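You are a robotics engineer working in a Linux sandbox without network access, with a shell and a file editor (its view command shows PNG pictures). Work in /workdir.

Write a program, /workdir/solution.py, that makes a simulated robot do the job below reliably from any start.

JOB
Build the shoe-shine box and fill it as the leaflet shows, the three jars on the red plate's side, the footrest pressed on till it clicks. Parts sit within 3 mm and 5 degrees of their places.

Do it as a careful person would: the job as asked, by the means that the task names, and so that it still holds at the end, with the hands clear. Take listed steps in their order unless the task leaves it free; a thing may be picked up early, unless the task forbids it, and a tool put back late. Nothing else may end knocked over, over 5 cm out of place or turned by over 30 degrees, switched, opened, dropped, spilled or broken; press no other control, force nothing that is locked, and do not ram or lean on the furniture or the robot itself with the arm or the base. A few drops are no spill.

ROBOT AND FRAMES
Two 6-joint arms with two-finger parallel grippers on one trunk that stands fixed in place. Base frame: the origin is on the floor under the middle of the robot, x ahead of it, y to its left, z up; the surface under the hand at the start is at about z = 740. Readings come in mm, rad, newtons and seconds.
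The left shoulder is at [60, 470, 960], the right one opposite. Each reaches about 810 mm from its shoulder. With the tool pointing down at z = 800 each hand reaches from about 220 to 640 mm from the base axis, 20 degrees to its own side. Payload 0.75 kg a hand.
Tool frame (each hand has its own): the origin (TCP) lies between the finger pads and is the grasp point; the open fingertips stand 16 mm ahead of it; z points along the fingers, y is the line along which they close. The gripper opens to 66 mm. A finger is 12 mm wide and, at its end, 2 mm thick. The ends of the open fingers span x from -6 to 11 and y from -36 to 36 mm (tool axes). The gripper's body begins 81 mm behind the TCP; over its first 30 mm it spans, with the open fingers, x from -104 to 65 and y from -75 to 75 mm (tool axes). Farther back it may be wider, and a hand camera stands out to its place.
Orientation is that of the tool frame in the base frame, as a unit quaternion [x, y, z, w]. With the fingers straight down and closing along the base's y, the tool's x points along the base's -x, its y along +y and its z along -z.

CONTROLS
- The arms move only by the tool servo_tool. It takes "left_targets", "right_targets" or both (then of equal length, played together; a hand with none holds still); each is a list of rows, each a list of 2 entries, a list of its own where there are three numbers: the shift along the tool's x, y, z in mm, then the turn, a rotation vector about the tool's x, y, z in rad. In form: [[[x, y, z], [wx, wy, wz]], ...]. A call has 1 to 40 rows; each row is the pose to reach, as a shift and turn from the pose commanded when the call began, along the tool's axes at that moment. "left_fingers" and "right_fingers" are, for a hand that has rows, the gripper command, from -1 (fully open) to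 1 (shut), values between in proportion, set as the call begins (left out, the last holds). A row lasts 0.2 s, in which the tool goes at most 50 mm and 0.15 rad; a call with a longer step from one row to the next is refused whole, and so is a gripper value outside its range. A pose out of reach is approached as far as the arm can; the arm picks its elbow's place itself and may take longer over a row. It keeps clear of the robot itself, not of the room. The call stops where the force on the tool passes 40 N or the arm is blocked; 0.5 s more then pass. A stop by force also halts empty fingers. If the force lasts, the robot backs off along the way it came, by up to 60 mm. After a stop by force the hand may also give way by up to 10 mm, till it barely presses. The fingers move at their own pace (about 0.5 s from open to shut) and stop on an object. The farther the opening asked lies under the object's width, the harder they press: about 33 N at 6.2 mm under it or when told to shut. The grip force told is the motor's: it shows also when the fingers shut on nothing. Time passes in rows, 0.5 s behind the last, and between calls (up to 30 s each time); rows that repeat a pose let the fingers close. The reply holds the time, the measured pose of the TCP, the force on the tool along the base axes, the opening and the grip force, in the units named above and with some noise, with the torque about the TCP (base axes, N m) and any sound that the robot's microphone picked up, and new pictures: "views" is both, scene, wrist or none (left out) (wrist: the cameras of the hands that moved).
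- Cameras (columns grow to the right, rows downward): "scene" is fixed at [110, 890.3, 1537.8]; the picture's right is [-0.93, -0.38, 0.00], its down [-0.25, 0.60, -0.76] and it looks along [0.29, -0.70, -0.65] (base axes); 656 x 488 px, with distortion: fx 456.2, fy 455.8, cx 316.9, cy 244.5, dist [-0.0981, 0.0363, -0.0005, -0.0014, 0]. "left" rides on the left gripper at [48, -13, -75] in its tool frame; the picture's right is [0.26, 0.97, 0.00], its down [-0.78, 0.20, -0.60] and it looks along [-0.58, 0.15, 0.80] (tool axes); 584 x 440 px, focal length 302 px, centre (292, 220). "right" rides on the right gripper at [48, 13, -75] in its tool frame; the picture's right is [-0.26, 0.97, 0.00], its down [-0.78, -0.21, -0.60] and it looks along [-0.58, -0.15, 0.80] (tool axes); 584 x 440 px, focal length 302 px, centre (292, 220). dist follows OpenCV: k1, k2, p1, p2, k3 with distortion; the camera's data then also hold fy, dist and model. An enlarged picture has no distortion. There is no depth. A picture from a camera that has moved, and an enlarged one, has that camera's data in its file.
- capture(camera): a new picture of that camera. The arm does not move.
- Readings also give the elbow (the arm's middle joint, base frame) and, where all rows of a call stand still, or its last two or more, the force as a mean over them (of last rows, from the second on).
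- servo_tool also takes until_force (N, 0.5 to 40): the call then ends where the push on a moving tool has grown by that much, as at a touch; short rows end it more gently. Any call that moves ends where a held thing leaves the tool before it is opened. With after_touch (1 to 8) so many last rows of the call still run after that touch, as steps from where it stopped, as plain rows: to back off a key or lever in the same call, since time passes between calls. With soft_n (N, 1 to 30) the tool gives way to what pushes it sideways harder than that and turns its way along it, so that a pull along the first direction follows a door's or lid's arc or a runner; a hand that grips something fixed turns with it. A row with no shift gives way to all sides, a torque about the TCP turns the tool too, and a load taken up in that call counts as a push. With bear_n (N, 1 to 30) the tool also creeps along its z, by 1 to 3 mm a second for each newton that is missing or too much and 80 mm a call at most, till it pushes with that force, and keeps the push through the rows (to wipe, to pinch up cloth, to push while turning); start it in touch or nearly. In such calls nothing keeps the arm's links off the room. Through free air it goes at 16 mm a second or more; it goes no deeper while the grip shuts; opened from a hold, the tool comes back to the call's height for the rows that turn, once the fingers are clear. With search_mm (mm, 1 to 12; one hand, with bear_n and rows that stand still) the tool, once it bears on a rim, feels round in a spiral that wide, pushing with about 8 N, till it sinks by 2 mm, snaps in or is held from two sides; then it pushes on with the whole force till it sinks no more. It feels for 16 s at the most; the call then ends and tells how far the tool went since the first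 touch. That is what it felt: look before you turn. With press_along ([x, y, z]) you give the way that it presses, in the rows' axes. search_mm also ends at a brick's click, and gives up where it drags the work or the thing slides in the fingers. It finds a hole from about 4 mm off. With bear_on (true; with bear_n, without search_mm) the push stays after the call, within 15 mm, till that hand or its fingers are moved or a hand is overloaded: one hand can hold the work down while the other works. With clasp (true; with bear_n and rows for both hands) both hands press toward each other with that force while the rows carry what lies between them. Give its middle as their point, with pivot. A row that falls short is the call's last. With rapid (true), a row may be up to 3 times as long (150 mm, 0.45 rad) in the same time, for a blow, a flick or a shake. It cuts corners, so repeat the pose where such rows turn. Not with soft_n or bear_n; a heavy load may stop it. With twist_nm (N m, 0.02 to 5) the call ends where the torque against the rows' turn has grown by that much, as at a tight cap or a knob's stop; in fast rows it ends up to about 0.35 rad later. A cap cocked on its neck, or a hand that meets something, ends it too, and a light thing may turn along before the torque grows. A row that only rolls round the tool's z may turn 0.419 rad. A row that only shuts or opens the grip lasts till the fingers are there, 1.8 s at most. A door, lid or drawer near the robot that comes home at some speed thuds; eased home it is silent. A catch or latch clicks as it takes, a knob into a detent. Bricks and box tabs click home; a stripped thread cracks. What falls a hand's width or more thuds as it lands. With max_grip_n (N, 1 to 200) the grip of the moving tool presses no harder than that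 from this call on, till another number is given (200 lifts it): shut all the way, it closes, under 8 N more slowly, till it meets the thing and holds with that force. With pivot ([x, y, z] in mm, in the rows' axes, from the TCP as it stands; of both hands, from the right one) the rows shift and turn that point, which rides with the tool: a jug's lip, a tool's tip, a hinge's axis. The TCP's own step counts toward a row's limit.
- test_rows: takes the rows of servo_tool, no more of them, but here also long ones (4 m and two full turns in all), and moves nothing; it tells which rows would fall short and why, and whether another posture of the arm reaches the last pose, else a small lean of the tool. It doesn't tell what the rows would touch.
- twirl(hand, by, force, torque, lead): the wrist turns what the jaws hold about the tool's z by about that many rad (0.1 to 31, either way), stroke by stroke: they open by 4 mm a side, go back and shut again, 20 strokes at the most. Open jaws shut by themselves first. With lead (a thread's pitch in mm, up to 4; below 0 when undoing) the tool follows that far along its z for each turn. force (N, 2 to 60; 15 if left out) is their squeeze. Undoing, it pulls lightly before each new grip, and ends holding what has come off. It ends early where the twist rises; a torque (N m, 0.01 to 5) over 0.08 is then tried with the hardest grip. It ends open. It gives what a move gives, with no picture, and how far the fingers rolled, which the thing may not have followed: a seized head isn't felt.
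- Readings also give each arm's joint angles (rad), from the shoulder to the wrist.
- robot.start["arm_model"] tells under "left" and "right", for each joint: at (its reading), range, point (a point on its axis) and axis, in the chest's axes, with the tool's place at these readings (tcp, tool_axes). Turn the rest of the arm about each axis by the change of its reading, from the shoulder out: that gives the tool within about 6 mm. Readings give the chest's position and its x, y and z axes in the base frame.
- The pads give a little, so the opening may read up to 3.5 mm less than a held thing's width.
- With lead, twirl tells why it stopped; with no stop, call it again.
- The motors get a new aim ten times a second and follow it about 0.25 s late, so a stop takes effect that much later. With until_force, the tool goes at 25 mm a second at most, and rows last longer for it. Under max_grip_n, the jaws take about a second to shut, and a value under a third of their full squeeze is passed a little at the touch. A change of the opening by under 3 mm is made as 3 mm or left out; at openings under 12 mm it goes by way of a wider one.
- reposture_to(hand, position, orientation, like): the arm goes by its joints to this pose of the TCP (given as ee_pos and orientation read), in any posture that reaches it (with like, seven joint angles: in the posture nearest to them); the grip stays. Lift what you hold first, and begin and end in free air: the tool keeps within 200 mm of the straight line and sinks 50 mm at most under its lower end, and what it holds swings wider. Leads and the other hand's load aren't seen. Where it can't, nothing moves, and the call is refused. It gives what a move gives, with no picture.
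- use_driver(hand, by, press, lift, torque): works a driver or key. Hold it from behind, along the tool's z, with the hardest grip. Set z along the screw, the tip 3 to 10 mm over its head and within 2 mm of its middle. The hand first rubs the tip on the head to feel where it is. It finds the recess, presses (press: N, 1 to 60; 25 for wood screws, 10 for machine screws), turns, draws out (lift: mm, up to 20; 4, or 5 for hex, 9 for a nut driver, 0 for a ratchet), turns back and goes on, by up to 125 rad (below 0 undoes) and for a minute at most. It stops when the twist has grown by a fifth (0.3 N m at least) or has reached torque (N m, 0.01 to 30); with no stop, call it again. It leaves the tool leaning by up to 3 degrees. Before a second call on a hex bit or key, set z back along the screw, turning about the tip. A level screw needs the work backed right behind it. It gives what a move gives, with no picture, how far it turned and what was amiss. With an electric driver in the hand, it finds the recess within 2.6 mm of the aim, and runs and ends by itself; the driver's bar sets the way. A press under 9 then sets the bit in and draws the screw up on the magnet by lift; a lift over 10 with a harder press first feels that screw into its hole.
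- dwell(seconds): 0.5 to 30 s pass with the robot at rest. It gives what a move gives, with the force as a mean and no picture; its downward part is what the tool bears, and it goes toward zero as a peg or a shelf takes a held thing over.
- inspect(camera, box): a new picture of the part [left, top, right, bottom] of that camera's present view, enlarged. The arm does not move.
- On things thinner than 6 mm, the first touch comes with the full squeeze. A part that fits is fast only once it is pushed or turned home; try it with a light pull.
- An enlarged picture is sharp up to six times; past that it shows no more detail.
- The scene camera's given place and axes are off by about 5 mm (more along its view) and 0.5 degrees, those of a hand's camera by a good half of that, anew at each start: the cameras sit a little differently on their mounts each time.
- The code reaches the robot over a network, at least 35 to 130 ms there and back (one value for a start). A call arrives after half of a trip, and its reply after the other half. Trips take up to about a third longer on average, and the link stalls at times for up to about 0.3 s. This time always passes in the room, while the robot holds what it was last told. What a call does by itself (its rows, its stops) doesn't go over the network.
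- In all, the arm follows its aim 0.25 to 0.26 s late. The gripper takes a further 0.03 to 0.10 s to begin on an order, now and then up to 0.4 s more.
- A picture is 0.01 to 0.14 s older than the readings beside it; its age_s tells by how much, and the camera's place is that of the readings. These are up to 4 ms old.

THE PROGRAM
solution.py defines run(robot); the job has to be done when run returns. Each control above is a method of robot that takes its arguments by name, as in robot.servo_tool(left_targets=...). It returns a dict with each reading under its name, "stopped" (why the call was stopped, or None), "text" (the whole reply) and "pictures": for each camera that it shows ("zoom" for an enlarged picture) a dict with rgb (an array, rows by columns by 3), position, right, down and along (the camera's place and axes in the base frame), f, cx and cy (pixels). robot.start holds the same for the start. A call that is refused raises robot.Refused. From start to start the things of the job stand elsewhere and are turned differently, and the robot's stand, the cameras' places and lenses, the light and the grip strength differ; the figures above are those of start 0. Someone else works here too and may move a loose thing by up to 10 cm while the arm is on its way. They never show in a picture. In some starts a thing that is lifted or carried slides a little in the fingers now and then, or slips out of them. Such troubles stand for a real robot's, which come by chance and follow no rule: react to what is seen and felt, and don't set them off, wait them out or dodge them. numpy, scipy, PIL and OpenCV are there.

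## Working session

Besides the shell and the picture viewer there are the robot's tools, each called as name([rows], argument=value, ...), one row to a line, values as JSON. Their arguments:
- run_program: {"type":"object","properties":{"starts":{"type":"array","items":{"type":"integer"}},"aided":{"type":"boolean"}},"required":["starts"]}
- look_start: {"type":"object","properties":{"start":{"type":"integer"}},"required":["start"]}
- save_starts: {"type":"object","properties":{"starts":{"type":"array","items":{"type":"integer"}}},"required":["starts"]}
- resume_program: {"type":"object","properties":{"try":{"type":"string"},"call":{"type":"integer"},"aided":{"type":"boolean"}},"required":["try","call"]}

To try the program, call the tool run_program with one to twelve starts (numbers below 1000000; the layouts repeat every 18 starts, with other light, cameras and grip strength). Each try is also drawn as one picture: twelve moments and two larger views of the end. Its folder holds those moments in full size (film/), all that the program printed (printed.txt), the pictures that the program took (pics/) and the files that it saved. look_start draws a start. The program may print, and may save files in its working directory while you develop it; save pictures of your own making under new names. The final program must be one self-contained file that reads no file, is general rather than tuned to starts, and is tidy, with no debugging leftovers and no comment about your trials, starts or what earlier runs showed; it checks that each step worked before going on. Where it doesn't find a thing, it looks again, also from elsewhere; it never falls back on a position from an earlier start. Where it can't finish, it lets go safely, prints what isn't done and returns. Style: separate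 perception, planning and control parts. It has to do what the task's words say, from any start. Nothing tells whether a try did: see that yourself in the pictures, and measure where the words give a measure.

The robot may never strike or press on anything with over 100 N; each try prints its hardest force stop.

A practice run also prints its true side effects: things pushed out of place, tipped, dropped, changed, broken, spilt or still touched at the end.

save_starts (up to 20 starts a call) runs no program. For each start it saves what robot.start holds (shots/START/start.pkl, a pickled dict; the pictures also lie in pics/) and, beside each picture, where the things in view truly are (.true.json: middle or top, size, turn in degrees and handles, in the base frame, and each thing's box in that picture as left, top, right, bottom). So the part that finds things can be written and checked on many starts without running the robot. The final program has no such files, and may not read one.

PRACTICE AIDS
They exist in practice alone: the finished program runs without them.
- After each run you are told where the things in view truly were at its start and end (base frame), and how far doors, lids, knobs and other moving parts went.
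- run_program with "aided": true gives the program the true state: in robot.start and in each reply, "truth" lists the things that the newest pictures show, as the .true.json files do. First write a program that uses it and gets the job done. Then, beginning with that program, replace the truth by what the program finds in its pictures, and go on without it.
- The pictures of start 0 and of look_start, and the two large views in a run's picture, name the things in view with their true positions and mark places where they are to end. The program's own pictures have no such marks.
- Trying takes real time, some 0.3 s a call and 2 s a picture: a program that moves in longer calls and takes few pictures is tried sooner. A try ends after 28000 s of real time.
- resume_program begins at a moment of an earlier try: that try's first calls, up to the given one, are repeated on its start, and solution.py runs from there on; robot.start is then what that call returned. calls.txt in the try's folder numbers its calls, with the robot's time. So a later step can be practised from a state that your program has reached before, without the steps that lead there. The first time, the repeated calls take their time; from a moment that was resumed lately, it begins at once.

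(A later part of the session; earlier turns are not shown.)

```bash
cd /workdir; cat src/e_*
```

```text
# ======================================================================================
# Perception: pictures, colours and edges
# ======================================================================================

REMOTE = 1000.0


def ramp(x, zero, one):
    return np.clip((x - zero) / (one - zero), 0, 1)


def colour_share(colour, tint, shaded=False):
    """How well tints (log RGB, less the table's) go with a named colour, from 0 to 1."""
    red, yellow, light = tint[..., 0] - tint[..., 1], tint[..., 1] - tint[..., 2], tint.max(-1)
    if colour == "tan":
        return ramp(yellow, 0.08, 0.16) * ramp(red, 0.0, 0.06) * ramp(yellow - 1.2 * red, -0.04, 0.04)
    if colour == "walnut":
        return (ramp(red, 0.04, 0.12) * ramp(red, 0.48, 0.40) * ramp(yellow, -0.08, 0.0)
                * ramp(yellow - 1.2 * red, 0.04, -0.04))
    if colour == "brown":
        return ramp(red, 0.35, 0.43) * ramp(red, 0.8, 0.68) * ramp(yellow, 0.06, 0.16)
    if colour == "red":
        return ramp(red, 0.5, 0.75) * ramp(yellow, 0.4, 0.25)
    if colour == "green":
        return ramp(red, -0.08, -0.2) * ramp(yellow, -0.12, -0.02)
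    if colour == "blue":
        return ramp(red, -0.15, -0.3) * ramp(yellow, -0.2, -0.35)
    if colour == "black":
        return ramp(light, -0.35, -0.7) * ramp(np.abs(red), 0.28, 0.18) * ramp(yellow - red / 3, 0.14, 0.04)
    return ramp(np.hypot(red, yellow), 0.2, 0.12) * ramp(light, *((-1.0, -0.4) if shaded else (-0.15, 0.35)))


def table_tint(pictures):
    """The log RGB of the commonest light grey in these pictures."""
    tints = np.vstack([np.log(p.smooth[::4, ::4].reshape(-1, 3) + 8) for p in pictures])
    tints = tints[tints[:, 1] > np.log(70)]
    hues, centre = np.diff(tints, axis=1), vec(0.12, -0.04)
    for radius in (0.16, 0.1, 0.07, 0.05, 0.05):
        near = norm(hues - centre, 1) < radius
        if near.any():
            centre = np.median(hues[near], axis=0)
    return np.median(tints[norm(hues - centre, 1).argsort()[:len(hues) // 6]], axis=0).astype(np.float32)


class Camera(Frame):
    def __init__(self, T, parent):
        super().__init__(T, parent)
        self.grey = np.log(np.float32([118, 133, 128]))


class View:
    """A camera with its lens, and the robot's own parts that may screen things from it."""

    def __init__(self, camera, screens, focal=FOCAL, centre=PICTURE_SIZE / 2, size=PICTURE_SIZE):
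        self.camera, self.screens = camera, screens
        self.focal, self.centre, self.size = focal, centre - 0.5, size

    def project(self, points):
        """Pixels and depths of points in the base frame."""
        local = apply(inverse(self.camera.world()), points)
        depth = np.maximum(local[..., 2], 1e-3)
        return local[..., :2] / depth[..., None] * self.focal + self.centre, depth

    def holds(self, pixels, border=4):
        return ((pixels > border) & (pixels < self.size - 1 - border)).all(-1)

    def touches(self, body):
        """Whether some of a body may lie in the view."""
        middle = apply(inverse(self.camera.world()) @ body.world(), body.shape.middle)
        slopes = np.r_[-self.centre, self.size - self.centre] / self.focal
        beyond = (np.tile(middle[:2], 2) - slopes * middle[2]) * (-1, -1, 1, 1) / np.hypot(1, slopes)
        return beyond.max() < body.shape.radius

    def frame(self, points):
        """The part of the view to enlarge for some points, or None if the whole does as well."""
        pixels, depth = self.project(points)
        pixels = pixels[self.holds(pixels) & (depth > 15)]
        if not len(pixels):
            return None
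        share = max(0.25, ((np.ptp(pixels, axis=0) + 50 * self.focal / depth.mean()) / self.size).max())
        half = share * self.size / 2
        middle = np.clip((pixels.min(0) + pixels.max(0)) / 2, half, self.size - half)
        return np.r_[middle - half, middle + half].round().astype(int).tolist() if share < 0.75 else None

    def shows(self, points, blockers, but=None):
        """Which of the points are in sight."""
        pixels, depth = self.project(points)
        seen = self.holds(pixels) & (depth > 15)
        seen[seen] = ~hidden(points[seen], self.camera.world()[:3, 3],
                             [b for b in blockers + self.screens if b is not but])
        return seen


class Picture(View):
    def __init__(self, data, camera, screens):
        self.smooth = cv2.GaussianBlur(np.asarray(data["rgb"], np.float32), (0, 0), 0.7)
        self.grain = 0.3 + 2.0 * float(np.median(np.abs(np.diff(self.smooth[::3], axis=1))))
        super().__init__(camera, screens, data["f"], vec(data["cx"], data["cy"]), vec(*self.smooth.shape[1::-1]))
        self.relight(camera.grey)

    def keep(self, belief):
        """Cuts the picture loose from the moving camera, so that it can be used later on."""
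        still = Camera(np.eye(4), self.camera)
        belief.add(still, np.zeros(6))
        belief.attach(still, None)
        self.camera = still
        self.screens = [Body(b.kind, inverse(still.world()) @ b.world(), still) for b in self.screens]

    def depths(self, bodies):
        """For every fourth row and column of pixels, the depth of the nearest of some bodies, or REMOTE."""
        pixels = np.stack(np.meshgrid(*(np.arange(1.5, n, 4) for n in self.size)), -1)
        rays = np.dstack([(pixels - self.centre) / self.focal, np.ones(pixels.shape[:2])])
        T = self.camera.world()
        points, shares = apply(T, REMOTE * rays.reshape(-1, 3)), np.ones(rays.size // 3, np.float32)
        for body, back, near in rays_near(points, T[:3, 3], bodies):
            free = body.shape.free_share(apply(back, points[near]), apply(back, T[:3, 3]))
            shares[near] = np.minimum(shares[near], free)
        return cv2.erode(REMOTE * shares.reshape(rays.shape[:2]), np.ones((3, 3), np.uint8))

    def beside(self, bodies):
        """1 where the picture shows none of the bodies, else 0."""
        free = np.uint8(self.depths(bodies) >= REMOTE)
        return cv2.resize(free, self.smooth.shape[1::-1], interpolation=cv2.INTER_NEAREST)

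    def unscreened(self):
        return self.beside(self.screens)

    def sample(self, pixels):
        pixels = pixels.astype(np.float32)
        return cv2.remap(self.smooth, pixels[..., 0], pixels[..., 1], cv2.INTER_CUBIC,
                         borderMode=cv2.BORDER_REPLICATE).clip(0, None)

    def relight(self, grey):
        """Takes the table's usual tint in this camera, and allows for this picture's exposure."""
        tints = np.log(self.smooth[::4, ::4].reshape(-1, 3) + 8) - grey
        table = tints[(norm(np.diff(tints), 1) < 0.06) & (np.abs(tints[:, 1]) < 0.45), 1]
        self.grey = grey + np.float32(np.median(table) if len(table) > 0.1 * len(tints) else 0)

    def tint(self, rgb):
        return np.log(rgb + 8) - self.grey


def rays_near(points, eye, bodies):
    """For each body that some of the rays from the eye to the points pass: it, its inverse pose, those rays."""
    rays = points - eye
    for body in bodies:
        T = body.world()
        middle = apply(T, body.shape.middle) - eye
        along = np.clip(rays @ middle / (rays * rays).sum(1), 0, 1)
        near = np.flatnonzero(norm(along[:, None] * rays - middle, 1) < body.shape.radius)
        if len(near):
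            yield body, inverse(T), near


def hidden(points, eye, blockers):
    """Which points have one of the blockers between them and the eye."""
    result = np.zeros(len(points), bool)
    for body, back, near in rays_near(points, eye, blockers):
        near = near[~result[near]]
        result[near] = body.shape.crossing(apply(back, points[near]), apply(back, eye)) > 1.5
    return result


class Edges:
    """Samples along the edges of a body that a picture should show, and how they would shift
    in it with a move of the body's `carrier`."""

    def __init__(self, picture, body, blockers, carrier):
        self.picture, self.kind = picture, body.kind
        T, camera = body.world(), picture.camera.world()
        eye = apply(inverse(T), camera[:3, 3])
        points, tangents, outward, edge = body.shape.contour(eye)
        pixels, depth = picture.project(apply(T, points))
        along = (picture.project(apply(T, points + 0.1 * tangents))[0] - pixels) * 10
        length = norm(along, 1)
        length *= picture.holds(pixels) & (depth > 15) & (length > 0.25 * picture.focal / depth)
        density = 1.2 / np.sqrt(np.bincount(edge, length)[edge] + 10)
        k = np.flatnonzero(np.diff(np.floor(np.cumsum(length * density) + 0.5), prepend=0))
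        k = k[body.shape.crossing(points[k] + 0.05 * outward[k], eye) < 0.3]
        if body.kind.round:
            k = k[body.shape.crossing(points[k] + 0.3 * outward[k], 2 * points[k] - eye) < 0.3]
        k = k[picture.shows(apply(T, points[k]), blockers, body)]

        self.points, self.pixels, self.edge, self.scale = points[k], pixels[k], edge[k], picture.focal / depth[k]
        self.along = unit(along[k])
        across = self.along[:, ::-1] * (-1, 1)
        ray = (self.pixels - picture.centre) / picture.focal
        slope = np.c_[across, -(across * ray).sum(1)] * self.scale[:, None] @ camera[:3, :3].T @ T[:3, :3]
        sign = np.where((slope * outward[k]).sum(1, keepdims=True) < 0, -1, 1)
        self.across = sign * across
        self.J = sign * np.c_[slope, np.cross(self.points, slope)] @ adjoint(inverse(T) @ carrier.world())
        self.bias = 0.2 ** 2 + ((body.kind.roughness + 0.13 * (carrier is not body)) * self.scale) ** 2

    def __len__(self):
        return len(self.edge)

    def promise(self):
        """The information about the body's pose that these edges would give."""
        weight = 1 / (np.bincount(self.edge)[self.edge] * self.bias + 0.5 ** 2)
        return self.J.T @ (self.J * weight[:, None])

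    def crowded(self):
        """Which samples have another edge so close beside them that the two blur into one."""
        apart = self.pixels[:, None] - self.pixels
        return ((np.abs((apart * self.across).sum(2)) < 2.5) & (np.abs((apart * self.along).sum(2)) < 10)
                & (np.abs(self.across @ self.across.T) > 0.95) & (self.edge[:, None] != self.edge)).any(1)

    def steps(self, reach, shifts=0.0):
        """Offsets across each sample, every half pixel, and how clear a step of colour lies there."""
        pad = 6
        offsets = np.arange(-2 * reach - pad - 1, 2 * reach + pad + 2) / 2
        line = self.pixels[:, None] + np.add.outer(shifts, offsets)[..., None] * self.across[:, None]
        rgb = sum(self.picture.sample(line + t * self.along[:, None]) for t in (-1.5, 0, 1.5)) / 3
        slope = norm(rgb[:, 2:] - rgb[:, :-2], 2)
        before, peak, after = (slope[:, pad + k:slope.shape[1] - pad + k] for k in (-1, 0, 1))
        rise = peak - 0.6 * np.minimum(slope[:, :-2 * pad], slope[:, 2 * pad:])
        inside = rgb[:, pad - 3:-pad - 5]
        faint = self.picture.grain + 0.012 * inside.mean(2)
        clear = ramp(rise / faint, 0.7, 2.5) * (0.7 + 0.3 * ramp(rise / faint, 2.5, 10))
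        clear *= (peak > before) & (peak >= after)
        coloured = (self.points[:, 2:] > self.kind.band[0]) & (self.points[:, 2:] < self.kind.band[1])
        share = colour_share(self.kind.colour, self.picture.tint(inside), shaded=True)
        clear *= 0.3 + 0.7 * np.sqrt(np.where(coloured, share, 0.55))
        summit = 0.25 * (before - after) / np.minimum(before - 2 * peak + after, -1e-6)
        return offsets[pad + 1:-pad - 1] + summit, clear

    def nearest(self, reach, shifts):
        """The offset of the likeliest step near each shifted sample, and its weight."""
        offsets, clear = self.steps(reach, shifts)
        best = (clear * np.exp(-0.5 * (offsets / (0.5 * reach)) ** 2)).argmax(1)
        rows = np.arange(len(self))
        return offsets[rows, best].clip(-reach, reach), clear[rows, best]


def consensus(J, clear, reach, rng):
    """The unit-normal errors x at which most samples, shifted by J x pixels, meet a step."""
    x = rng.normal(size=(1500, J.shape[1])) * 1.2
    x[0] = 0
    rows = np.arange(len(J)) * (clear.shape[1] + 2)
    worth = min(1.0, 60 / len(J))
    shape = np.linalg.inv(np.linalg.cholesky(J.T @ J / len(J) + np.eye(J.shape[1]) * reach ** 2 / 200))
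    for width in np.geomspace(max(reach / 7, 1.0), 0.7, 5):
        radius = int(4 * width)
        padded = np.pad(clear, ((0, 0), (radius, radius)))
        score = np.max([padded[:, k:k + clear.shape[1]] * np.exp(-0.5 * ((k - radius) / (2 * width)) ** 2)
                        for k in range(2 * radius + 1)], axis=0)
        score = np.pad(score, ((0, 0), (1, 1))).ravel().astype(np.float32)
        columns = (2 * (x @ J.T + reach) + 1.5).clip(0, clear.shape[1] + 1).astype(int)
        order = np.argsort(0.5 * (x * x).sum(1) - worth * score[rows + columns].sum(1))
        best = x[order[:40]]
        x = np.repeat(best, 20, axis=0) + rng.normal(size=(800, J.shape[1])) @ shape * (0.5 * width)
        x[:40] = best
    return best[0]


class Match:
    """The pose at which the edges of a body, and of what rides on it, fit a picture best."""

    def __init__(self, body, picture, doubt, things, start=None):
        self.body, self.picture, self.things = body, picture, things
        self.start = self.T = body.world() if start is None else start
        self.information, self.pull = np.zeros((6, 6)), np.zeros(6)
        self.support, self.count, self.strain = 0.0, 0, 0.0
        values, vectors = np.linalg.eigh(doubt)
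        self.root = vectors * np.sqrt(values.clip(1e-12, None))
        self.x, self.edges, self.traced = np.zeros(6), [], None
        for reach in self._search():
            self._refine(reach)

    @property
    def good(self):
        """Whether more of the edges fit than would by chance."""
        return self.count >= 12 and self.strain < 6 and self.support > self.body.kind.chance + self.count ** -0.5

    def detail_evidence(self):
        """How much the picture speaks for the details that tell the body from its look-alike turns."""
        if not self.support:
            return 0.0
        telling = self.body.kind.details.query(self._gather(lambda edges: edges.points))[0] < 0.01
        return (self.fits[telling] - 0.35).sum()

    def _trace(self):
        """Finds the edges anew if the body has moved much; gives how far it has moved since."""
        if self.traced is not None:
            moved = untwist(inverse(self.traced) @ self.T)
            if norm(moved[:3]) + norm(moved[3:]) * self.body.shape.radius < 1.5:
                return moved
        kept, self.traced = self.body.T, self.T
        self.body.put(self.T)
        members = [self.body] + [b for b in self.things if b.parent is self.body]
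        found = [Edges(self.picture, b, self.things, self.body) for b in members if self.picture.touches(b)]
        self.body.T = kept
        self.edges = [edges for edges in found if len(edges)]
        self.count = sum(map(len, self.edges))
        return np.zeros(6)

    def _gather(self, what):
        return np.concatenate([what(edges) for edges in self.edges])

    def _move(self, x):
        self.x, self.strain = x, float(norm(x))
        self.T = self.start @ twist(self.root @ x)

    def _search(self):
        self._trace()
        if self.count < 6:
            return ()
        J = self._gather(lambda edges: edges.J) @ self.root
        reach = int(min(3 * np.percentile(norm(J, 1), 90) + 2, 70))
        if reach <= 3:
            return 3, 2
        some = slice(None, None, 1 + self.count // 220)
        clear = self._gather(lambda edges: edges.steps(reach)[1])
        self._move(consensus(J[some], clear[some], reach, np.random.default_rng(0)))
        return (5, 3, 2) if reach > 12 else (3, 2)

    def _refine(self, reach):
        moved = self._trace()
        if not self.count:
            self.support = 0.0
            return
        J, scale = self._gather(lambda edges: edges.J), self._gather(lambda edges: edges.scale)
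        reach = int(reach * max(1, np.median(scale) / 3))
        offsets, clear = self._gather(lambda edges: np.c_[edges.nearest(reach, edges.J @ moved)]).T
        noise = self._gather(lambda edges: 0.35 + 0.6 * edges.crowded)
        labels = np.concatenate([edges.edge + 10000 * n for n, edges in enumerate(self.edges)])
        member = (labels == np.unique(labels)[:, None]).astype(float)
        bias = member @ self._gather(lambda edges: edges.bias) / member.sum(1)
        A, step = np.c_[J, offsets], np.zeros(6)
        for width in np.geomspace(reach, 1.0, 4):
            misfit = (offsets - J @ self.root @ step) / np.maximum(width, 2 * np.sqrt(bias @ member))
            weight = clear / (1 + misfit ** 2) ** 2 / noise ** 2
            sums = (member * weight) @ A
            normal = A.T @ (A * weight[:, None]) - sums.T @ (sums / (member @ weight + 1 / bias)[:, None])
            step = np.linalg.solve(self.root.T @ normal[:6, :6] @ self.root + np.eye(6),
                                   self.root.T @ normal[:6, 6] - self.x)
        self.fits = clear * np.exp(-0.5 * misfit ** 2)
        self.support = float(self.fits.mean())
        self.information = normal[:6, :6]
        self.pull = normal[:6, 6] - self.information @ self.root @ step
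        self._move(self.x + step)
```

```bash
cd /workdir; cat src/f_*; cat src/g_*
```

```text
# ======================================================================================
# Perception: finding things
# ======================================================================================

TABLE_AREA = (vec(230, -640), vec(860, 700))


def resting(kind, turn, height):
    """The pose of a thing that is turned so and rests at that height, centred on the origin."""
    corners = np.vstack(kind.shape.corners) @ turn.T
    middle = turn @ kind.shape.middle
    return pose(turn, (-middle[0], -middle[1], height - corners[:, 2].min()))


def righted(body):
    """The pose of a round thing that was let go on its rim and has come to stand."""
    T = body.world()
    return upright(*(T[:3, 3] - UP * body.shape.high[0] * np.sin(tilt_of(T))), yaw_of(T))


def level_doubt(T, across, up, tilt, yaw):
    """The covariance, in its own axes, of a thing that may be off so much in the room's axes."""
    root = np.kron(np.eye(2), T[:3, :3].T) * spread(across, across, up, tilt, tilt, yaw)
    return root @ root.T


class Chart:
    """How strongly a colour shows, taking many pictures together, in the space over the table."""

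    CELL = 3.0

    def __init__(self, colour, pictures, known, area):
        self.pictures, self.low = pictures, area[0]
        self.size = tuple(((area[1] - area[0]) / self.CELL).astype(int))
        explained = [body for body in known if body.kind.colour == colour]
        self.shares = [np.uint8(255 * colour_share(colour, p.tint(p.smooth))) * p.unscreened * p.beside(explained)
                       for p in pictures]

    def layer(self, z):
        total, weights = np.zeros((2, *self.size[::-1]), np.float32)
        plane = np.array([[self.CELL, 0, self.low[0]], [0, self.CELL, self.low[1]], [0, 0, z], [0, 0, 1]])
        for p, share in zip(self.pictures, self.shares):
            H = np.c_[np.eye(3, 2) * p.focal, np.r_[p.centre, 1]] @ inverse(p.camera.world())[:3] @ plane
            depth = H[2, 0] * np.arange(self.size[0]) + H[2, 1] * np.arange(self.size[1])[:, None] + H[2, 2]
            weight = np.float32((depth > 30) * (250 / np.maximum(depth, 200)) ** 3)
            for sums, image in ((total, share), (weights, p.unscreened)):
                sums += weight * cv2.warpPerspective(image, H, self.size, flags=cv2.WARP_INVERSE_MAP)
        return total / 255 / (weights + 0.03)

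    def _stencils(self, kind, rest):
        """For some heights, the chart's layer and a stencil: positive in the thing, negative round it."""
        half = int((kind.shape.radius + 14) / self.CELL)
        x, y = np.meshgrid(*[np.arange(-half, half + 1) * self.CELL] * 2)
        stencils = []
        for z in np.quantile(apply(rest, kind.shape.spots)[:, 2], (0.25, 0.6, 0.93)):
            points = apply(inverse(rest), np.c_[x.ravel(), y.ravel(), np.full(x.size, z)])
            distance = kind.shape.distance(points).reshape(x.shape)
            inside, outside = distance < 1, (distance > 4) & (distance < 14)
            stencils.append((self.layer(z), np.float32(inside / (inside.sum() + 1) - 0.7 * outside / outside.sum())))
        return half, stencils

    def peaks(self, kind, rest):
        """The poses, turned and shifted from `rest`, at which the colours suggest such a thing."""
        half, stencils = self._stencils(kind, rest)
        period = 2 * np.pi / (max(len(kind.same), len(kind.alike)) if rest[2, 2] > 0.9 else 1)
        best, yaws = np.zeros((2, *self.size[::-1]), np.float32)
        for yaw in np.linspace(0, period, int(period * kind.shape.radius / 9) + 1, endpoint=False):
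            turn = cv2.getRotationMatrix2D((half, half), -yaw / RAD, 1)
            score = sum(cv2.filter2D(layer, -1, cv2.warpAffine(s, turn, s.shape), borderType=cv2.BORDER_CONSTANT)
                        for layer, s in stencils) / len(stencils)
            yaws[score > best] = yaw
            best = np.maximum(best, score)
        rows, columns = np.nonzero((best == cv2.dilate(best, np.ones((9, 9), np.uint8))) & (best > 0.1))
        order = np.argsort(-best[rows, columns])[:60]
        return [upright(*(self.low + self.CELL * vec(c, r)), 0, yaws[r, c]) @ rest
                for r, c in zip(rows[order], columns[order])]


def in_sight(body, picture, blockers):
    """The pixels of those of a body's spots that the picture shows, and their share of all."""
    points = apply(body.world(), body.shape.spots)
    seen = picture.shows(points, blockers, body)
    return picture.project(points[seen])[0], seen.mean()


def best_pictures(body, pictures, blockers, count):
    """The pictures that show most of a body, and largest."""
    worth = [in_sight(body, p, blockers)[1] ** 1.5 * p.focal / max(p.project(body.world()[:3, 3])[1], 150)
             for p in pictures]
    return [pictures[k] for k in np.argsort(worth)[::-1][:count] if worth[k] > 0.1]


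def colour_fill(body, picture, blockers):
    """The share of a body, as far as it is in sight, that shows its colour."""
    pixels, share = in_sight(body, picture, blockers)
    return float(colour_share(body.kind.colour, picture.tint(picture.sample(pixels[None]))).mean()) if share else 0.0


def overlap(a, b):
    """The share of the body a that lies inside the body b."""
    return float((b.shape.distance(apply(inverse(b.world()) @ a.world(), a.shape.spots)) < 1).mean())


class Guess:
    """A thing that may be there, fitted to the pictures that show it best."""

    def __init__(self, belief, kind, T, doubt, pictures, blockers):
        self.body = body = Body(kind, T)
        self.pictures = best_pictures(body, pictures, blockers, 4)
        fit = fill = count = 0
        for picture in self.pictures:
            through = adjoint(inverse(body.T) @ picture.camera.world())
            both = doubt + through @ belief.doubt(picture.camera) @ through.T + 1e-9 * np.eye(6)
            match = Match(body, picture, both, blockers)
            fit += match.support * match.count - 0.5 * match.strain ** 2
            fill += match.count * colour_fill(Body(kind, match.T), picture, blockers)
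            count += match.count
            if match.support > 0.4:
                body.T = body.T @ twist(doubt @ np.linalg.solve(both, untwist(inverse(body.T) @ match.T)))
                doubt = doubt - doubt @ np.linalg.solve(np.eye(6) + match.information @ both, match.information) @ doubt
        self.support, self.fill = fit / (count + 10), fill / (count + 1)
        self.score = self.support * (0.5 + 0.5 * self.fill)


class Scene:
    """The things on the table, as far as they are known."""

    def __init__(self, belief):
        self.belief, self.floor = belief, Body(FLOOR)
        self.things, self.footprints = [self.floor], np.zeros((0, 2))
        belief.add(self.floor, np.zeros(6))

    def all(self, kind):
        return [body for body in self.things if body.kind is kind]

    def on_table(self, points):
        """Which points lie among the places where things have stood, and so over the table."""
        edges = ConvexHull(np.r_[self.footprints, apply(self.floor.T, FLOOR.shape.spots)[:, :2]]).equations
        return (points[..., :2] @ edges[:, :2].T + edges[:, 2]).max(-1) < 8

    def see(self, body, picture, least=0.45, slack=None):
        """Fits a body to a picture and, if it fits well, takes that in. Gives the match, or None.

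        `slack` is the covariance of a move that the body may have made unnoticed. Such a move is
        believed only if clearly more of the body's edges fit after it.
        """
        doubt = self.belief.doubt(body, picture.camera)
        match, moved = Match(body, picture, doubt, self.things), False
        if slack is not None and match.count >= 20 and (match.support < 0.62 or match.strain > 3.5):
            other = Match(body, picture, doubt + slack, self.things)
            worth = [m.support * match.count - 0.3 * m.strain ** 2 for m in (match, other)]
            moved = other.count >= 20 and worth[1] > worth[0] + 4 + 0.06 * match.count
            match = other if moved else match
        if match.support < least or match.count < 12 or match.strain > 6:
            return None
        if moved:
            self.belief.loosen(body, slack)
        measured = inverse(picture.camera.world()) @ match.T
        self.belief.update(body, picture.camera, measured, match.information, match.pull)
        return match

    def check_turn(self, body, picture):
        """Turns a body to the one of its look-alike turns that fits best; tells whether it stayed."""
        doubt = self.belief.doubt(body, picture.camera) + leeway(0.5, 0.5, 0.5, 0.5, 0.5, 0.5)
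        turns = pose(rot_z(body.kind.alike))
        matches = [Match(body, picture, doubt, self.things, body.world() @ turn) for turn in turns]
        best = np.argmax([m.support + 0.03 * (k == 0) for k, m in enumerate(matches)])
        self.belief.turn(body, turns[best])
        return best == 0

    def forget(self, body):
        self.things.remove(body)
        self.belief.remove(body)

    def take(self, guess, doubt):
        """Adds a guessed thing to the scene."""
        body = guess.body
        self.things.append(body)
        self.footprints = np.r_[self.footprints, apply(body.T, body.shape.spots)[:, :2]]
        self.belief.begin(body, doubt)
        for picture in guess.pictures:
            self.see(body, picture)
        return body

    def locate_floor(self, picture):
        """Puts the floor where a picture shows it best, turned about as it was."""
        others = [body for body in self.things if self.floor not in body.chain()]
        places = Chart(FLOOR.colour, [picture], others, TABLE_AREA).peaks(FLOOR, upright(0, 0, TABLE_Z + 20))[:4]
        doubt = leeway(12, 12, 0.1, 0.1, 0.1, 4)
        guesses = [Guess(self.belief, FLOOR, T, doubt, [picture], others) for T in places]
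        if guesses:
            T = max(guesses, key=lambda guess: guess.score).body.T
            self.floor.T = min(T @ pose(rot_z(HALVES)), key=lambda turned: norm(turned - self.floor.T))
            self.belief.begin(self.floor, doubt)

    def vacant(self, body):
        return all(max(overlap(body, other), overlap(other, body)) < 0.25 for other in self.things)

    def choose(self, kind, count, places, pictures, doubts, least=0.3):
        """Adds the `count` things of a kind that fit the pictures best, starting from `places`."""
        guesses = [Guess(self.belief, kind, T, level_doubt(T, *doubts), pictures, self.things)
                   for place in places for T in place @ pose(rot_z(kind.alike))]
        chosen = []
        for guess in sorted(guesses, key=lambda g: -g.score):
            if len(chosen) < count and guess.score > least and self.vacant(guess.body):
                chosen.append(self.take(guess, level_doubt(guess.body.T, *doubts)))
        return chosen

    def find(self, kind, count, pictures, rests, area=TABLE_AREA, least=0.3):
        """Looks for things of a kind wherever the chart's colours suggest one."""
        chart, places = Chart(kind.colour, pictures, self.things, area), []
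        for rest in rests:
            places += itertools.islice((T for T in chart.peaks(kind, rest) if self.vacant(Body(kind, T))), count + 3)
        if kind is POST:
            places += [T @ pose(rot_z(angle * RAD)) for T in places if tilt_of(T) < 0.1 for angle in (30, 60)]
        slack = 25.0 if kind is LEAFLET else 4 + kind.shape.radius / 25
        doubts = slack, 2.0 if kind is POST else 0.7, 0.1, slack / kind.shape.radius / RAD
        return self.choose(kind, count, places, pictures, doubts, least)

    def find_in_rack(self, kind, count, pictures):
        """Looks for boards in the rack's other slots, beside those that are known."""
        boards = [body.world() for body in self.things if body.kind in BOARDS and tilt_of(body.world()) < 0.2]
        places = []
        for T in [board @ shift(y=slot * RACK_PITCH) for board in boards for slot in (-2, -1, 1, 2)]:
            if all(norm(T[:3, 3] - other[:3, 3]) > RACK_PITCH / 2 for other in places + boards):
                places.append(T)
        return self.choose(kind, count, places, pictures, (2.0, 0.5, 0.5, 0.7))

    def missing(self, wanted):
        """How many of the wanted things (kind: number) are not known."""
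        return {kind: number - len(self.all(kind)) for kind, number in wanted.items() if len(self.all(kind)) < number}

    def find_missing(self, wanted, pictures, area=TABLE_AREA, fallen=False):
        """Looks for the missing things; `fallen` ones may lie any way up, also on the box's floor."""
        for least in (0.42, 0.3):
            for kind, number in self.missing(wanted).items():
                if kind in BOARDS:
                    number -= len(self.find_in_rack(kind, number, pictures))
                if number:
                    self.find(kind, number, pictures, rests_of(kind, fallen), area, least)

    def review(self, pictures):
        """Forgets the loose things that these pictures should show and do not."""
        for body in [body for body in self.things if body.parent is None and body.kind in NEEDED]:
            telling = [p for p in best_pictures(body, pictures, self.things, 3) if in_sight(body, p, self.things)[1] > 0.6]
            slack = level_doubt(body.T, 4, 0.3, 0.3, 4)
            if len(telling) > 1 and not any([self.see(body, picture, 0.35, slack) for picture in telling]):
                self.forget(body)


def rests_of(kind, fallen=False):
    """How a thing may stand or lie on the table."""
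    if not fallen:
        turns = [np.eye(3), rot_y(np.pi / 2)][:1 + (kind is POST)]
        return [resting(kind, turn, TABLE_Z + RACK_BASE * (kind in BOARDS)) for turn in turns]
    turns = [np.eye(3), rot_x(np.pi / 2)]
    return [resting(kind, turn, TABLE_Z + height) for turn in turns for height in (0, 20)]


# ======================================================================================
# Planning: where things belong, and how they can be held
# ======================================================================================

FITS = {POST: (None, 7.0, 12.0), LONG_PANEL: (POST, 114.0, WALL), SHORT_PANEL: (POST, 67.0, WALL),
        DIVIDER: (LONG_PANEL, 74.5, WALL), HANDLE: (SHORT_PANEL, 121.5, WALL), RAIL: (POST, POST_Y, 12.0),
        FOOTREST: (HANDLE, 28.0, 11.0)}


class Goal:
    """A place in the box, in the floor's frame.

    A part meets its mates at two mouths along its x, and goes into them by `rise` mm.
    """

    def __init__(self, kind, x, y, z, yaw=0):
        self.kind, self.T, self.body = kind, upright(x, y, z, yaw * RAD), None
        self.mate, self.span, self.rise = FITS.get(kind, (None, 20.0, WALL))
        self.ends = vec((-self.span, 0, kind.shape.low[2]), (self.span, 0, kind.shape.low[2]))
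        self.mouths = self.ends + self.rise * UP


def leaflet_steps():
    """The leaflet's steps in their order; within a step the order is free."""
    corners = ((-1, -1), (1, -1), (1, 1), (-1, 1))
    return [
        [Goal(POST, sx * POST_X, sy * POST_Y, 0, 90 * k) for k, (sx, sy) in enumerate(corners)],
        [Goal(LONG_PANEL, 0, s * POST_Y, 0, 90 + 90 * s) for s in (-1, 1)],
        [Goal(SHORT_PANEL, s * POST_X, 0, 0, 90 * s) for s in (-1, 1)],
        [Goal(DIVIDER, s * DIVIDER_X, 0, 0, 90) for s in (-1, 1)],
        [Goal(HANDLE, 0, 0, 0)],
        [Goal(RAIL, s * POST_X, 0, 46, 90) for s in (-1, 1)],
        [Goal(kind, s * ITEM_X, -ITEM_Y, 0) for s, kind in ((0, BROWN_JAR), (-1, BLACK_JAR), (1, WHITE_JAR))],
        [Goal(kind, s * ITEM_X, ITEM_Y, 0) for s, kind in ((0, BRUSH), (-1, BOTTLE), (1, CAN))],
        [Goal(FOOTREST, 0, 0, 124)],
    ]


class Box:
    """The box, as far as it is built."""

    def __init__(self, scene):
        self.scene, self.steps = scene, leaflet_steps()
        self.goals = [goal for step in self.steps for goal in step]

    def loose(self, kind):
        return [body for body in self.scene.all(kind) if all(goal.body is not body for goal in self.goals)]

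    def mates(self, goal):
        """The filled goals whose parts take a goal's two ends; none if that is the floor."""
        filled = [g for g in self.goals if g.kind is goal.mate and g.body is not None]
        return [min(filled, key=lambda g: g.kind.shape.distance(apply(inverse(g.T), [mouth])))
                for mouth in apply(goal.T, goal.mouths) if filled]

    def lean(self, goal):
        """How far each of a goal's mouths is from its place, in its axes, as the mates really stand."""
        off = np.zeros((2, 3))
        for k, mate in enumerate(self.mates(goal)):
            off[k] = apply(inverse(goal.T) @ mate.body.T @ inverse(mate.T) @ goal.T, goal.mouths[k]) - goal.mouths[k]
        return off

    def place(self, goal):
        return self.scene.floor.world() @ goal.T

    def misfit(self, goal, body):
        """How far each end of a body is from its place, in the goal's axes."""
        return apply(inverse(self.place(goal)) @ body.world(), goal.ends) - goal.ends

    def error(self, goal, body):
        """How far a body is from its place, in mm at its middle and in degrees."""
        T = inverse(self.place(goal)) @ body.world()
        angle = tilt_of(T) if goal.kind.round else norm(rot_log(T[:3, :3]))
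        return norm(apply(T, body.shape.middle) - body.shape.middle), angle / RAD

    def fill(self, goal, body):
        """Notes that a body sits at a goal, and so within the play that it has there."""
        play = 5.0 if goal.kind.round else 2.0 if goal.kind is RAIL else 0.35
        deviations = spread(play, play, 0.25, 0.5, 0.3, 90 if goal.kind.round else 57 * play / max(goal.span, 10))
        self.scene.belief.loosen(body, wobble(body, 0.7))
        self.scene.belief.update(body, self.scene.floor, goal.T, np.diag(deviations ** -2.0))
        goal.body = body


class Grasp:
    """A tool pose in a thing's frame, the thing's width there, and how unwelcome that hold is."""

    def __init__(self, T, width, cost=0.0):
        self.T, self.width, self.cost = T, width, cost
        self.opening = min(FULL_GAP, width + 13)


def pinches(point, closing, width, cost=0.0, ahead=0.0, count=24):
    """The grasps that close along an axis on a point, which lies `ahead` of the TCP."""
    y = unit(closing)
    z = unit(np.cross(y, np.cross(-UP, y))) if abs(y[2]) < 0.9 else vec(0, 1, 0)
    square_on = pose(np.c_[np.cross(y, z), y, z], point)
    return [Grasp(square_on @ pose(rot_y(pitch) @ rot_z(roll)) @ pose(p=-FINGER_TIP * ahead / 16), width, cost + ahead / 12)
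            for pitch in np.arange(count) * 2 * np.pi / count for roll in HALVES]


def board_pinches(places, thickness, z=33):
    grasps = []
    for x in places:
        grasps += pinches((x, 0, z), (0, 1, 0), thickness, (x / 55) ** 2, count=48 if abs(x) > 90 else 24)
        grasps += pinches((x, 0, WALL / 2), UP, WALL, 3 + (x / 55) ** 2, 17 - thickness / 2)
    return grasps


def round_pinches(*levels):
    return [grasp for z, width, cost, ahead in levels
            for grasp in pinches((0, 0, z), (0, 1, 0), width, cost, ahead, 48 if ahead > 12 else 24)]


def all_pinches(kind):
    if kind is POST:
        by_pin = [grasp for closing in rot_z(np.arange(8) * np.pi / 8)[:, 0]
                  for grasp in pinches((0, 0, 54), closing, 9, 2.5, 12.5) if grasp.T[2, 2] < -0.3]
        holds = (24, 0, 0), (36, 0.3, 0), (12, 1, 0), (23, 0.5, 8), (39, 0.5, 12)
        return by_pin + [grasp for closing in np.eye(3)[:2] for z, cost, ahead in holds
                         for grasp in pinches((0, 0, z), closing, 28, cost, ahead)]
    if kind is LONG_PANEL:
        return board_pinches((0, -22, 22, -58, 58, -75, 75, -92, 92, -106, 106), 10)
    if kind is SHORT_PANEL:
        return board_pinches((-18, 18, -33, 33, -48, 48), 10)
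    if kind is DIVIDER:
        return board_pinches((20, 36, 52), 6)
    if kind is HANDLE:
        return [grasp for x, z, cost in ((0, 120, 0), (22, 118, 0.2), (45, 114, 0.7), (62, 105, 1.3), (62, 60, 2), (0, 30, 2))
                for grasp in pinches((x, 0, z), (0, 1, 0), 10, cost)] + board_pinches((105,), 10)
    if kind is RAIL:
        return [grasp for x in (0, 25, 50) for ahead in (13, 14.5)
                for grasp in pinches((x, 0, 6), (0, 1, 0), 28, (x / 55) ** 2, ahead)]
    if kind is FOOTREST:
        return [grasp for x, width, cost in ((-18, 39, 0), (-60, 44, 2), (50, 56, 2)) for ahead in (0, 8)
                for grasp in pinches((x, 0, 16), (0, 1, 0), width, cost, ahead)]
    if kind is BOTTLE:
        return round_pinches((93, 24.6, 0, 0), (96, 24.6, 0, 13), (55, 44, 0.5, 0), (30, 44, 1, 0))
    if kind is CAN:
        return round_pinches((85, 43.4, 0, 0), (92, 43.4, 0, 13), (60, 43.4, 0.3, 0), (35, 43.4, 1, 0))
    if kind is BRUSH:
        return round_pinches((68, 30, 0, 6), (68, 30, 0, 13), (71, 29, 1.5, 16), (42, 18, 1, 6), (24, 45, 2, 8))
    return round_pinches((45, 46, 0, 0), (54, 47, 0.3, 0), (55, 47, 0, 13), (22, 46, 1, 0))


@functools.cache
def grasps_of(kind):
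    """The grasps of a kind that leave room for the hand; its `same` turns give the others."""
    grasps = all_pinches(kind)
    poses, space = np.array([g.T for g in grasps]), Space([Body(kind)], ())
    opened, shut = (space.hand(poses, np.array([getattr(g, size) for g in grasps])) for size in ("opening", "width"))
    return list(itertools.compress(grasps, (opened > 1.5) & (shut > -1.4)))
```

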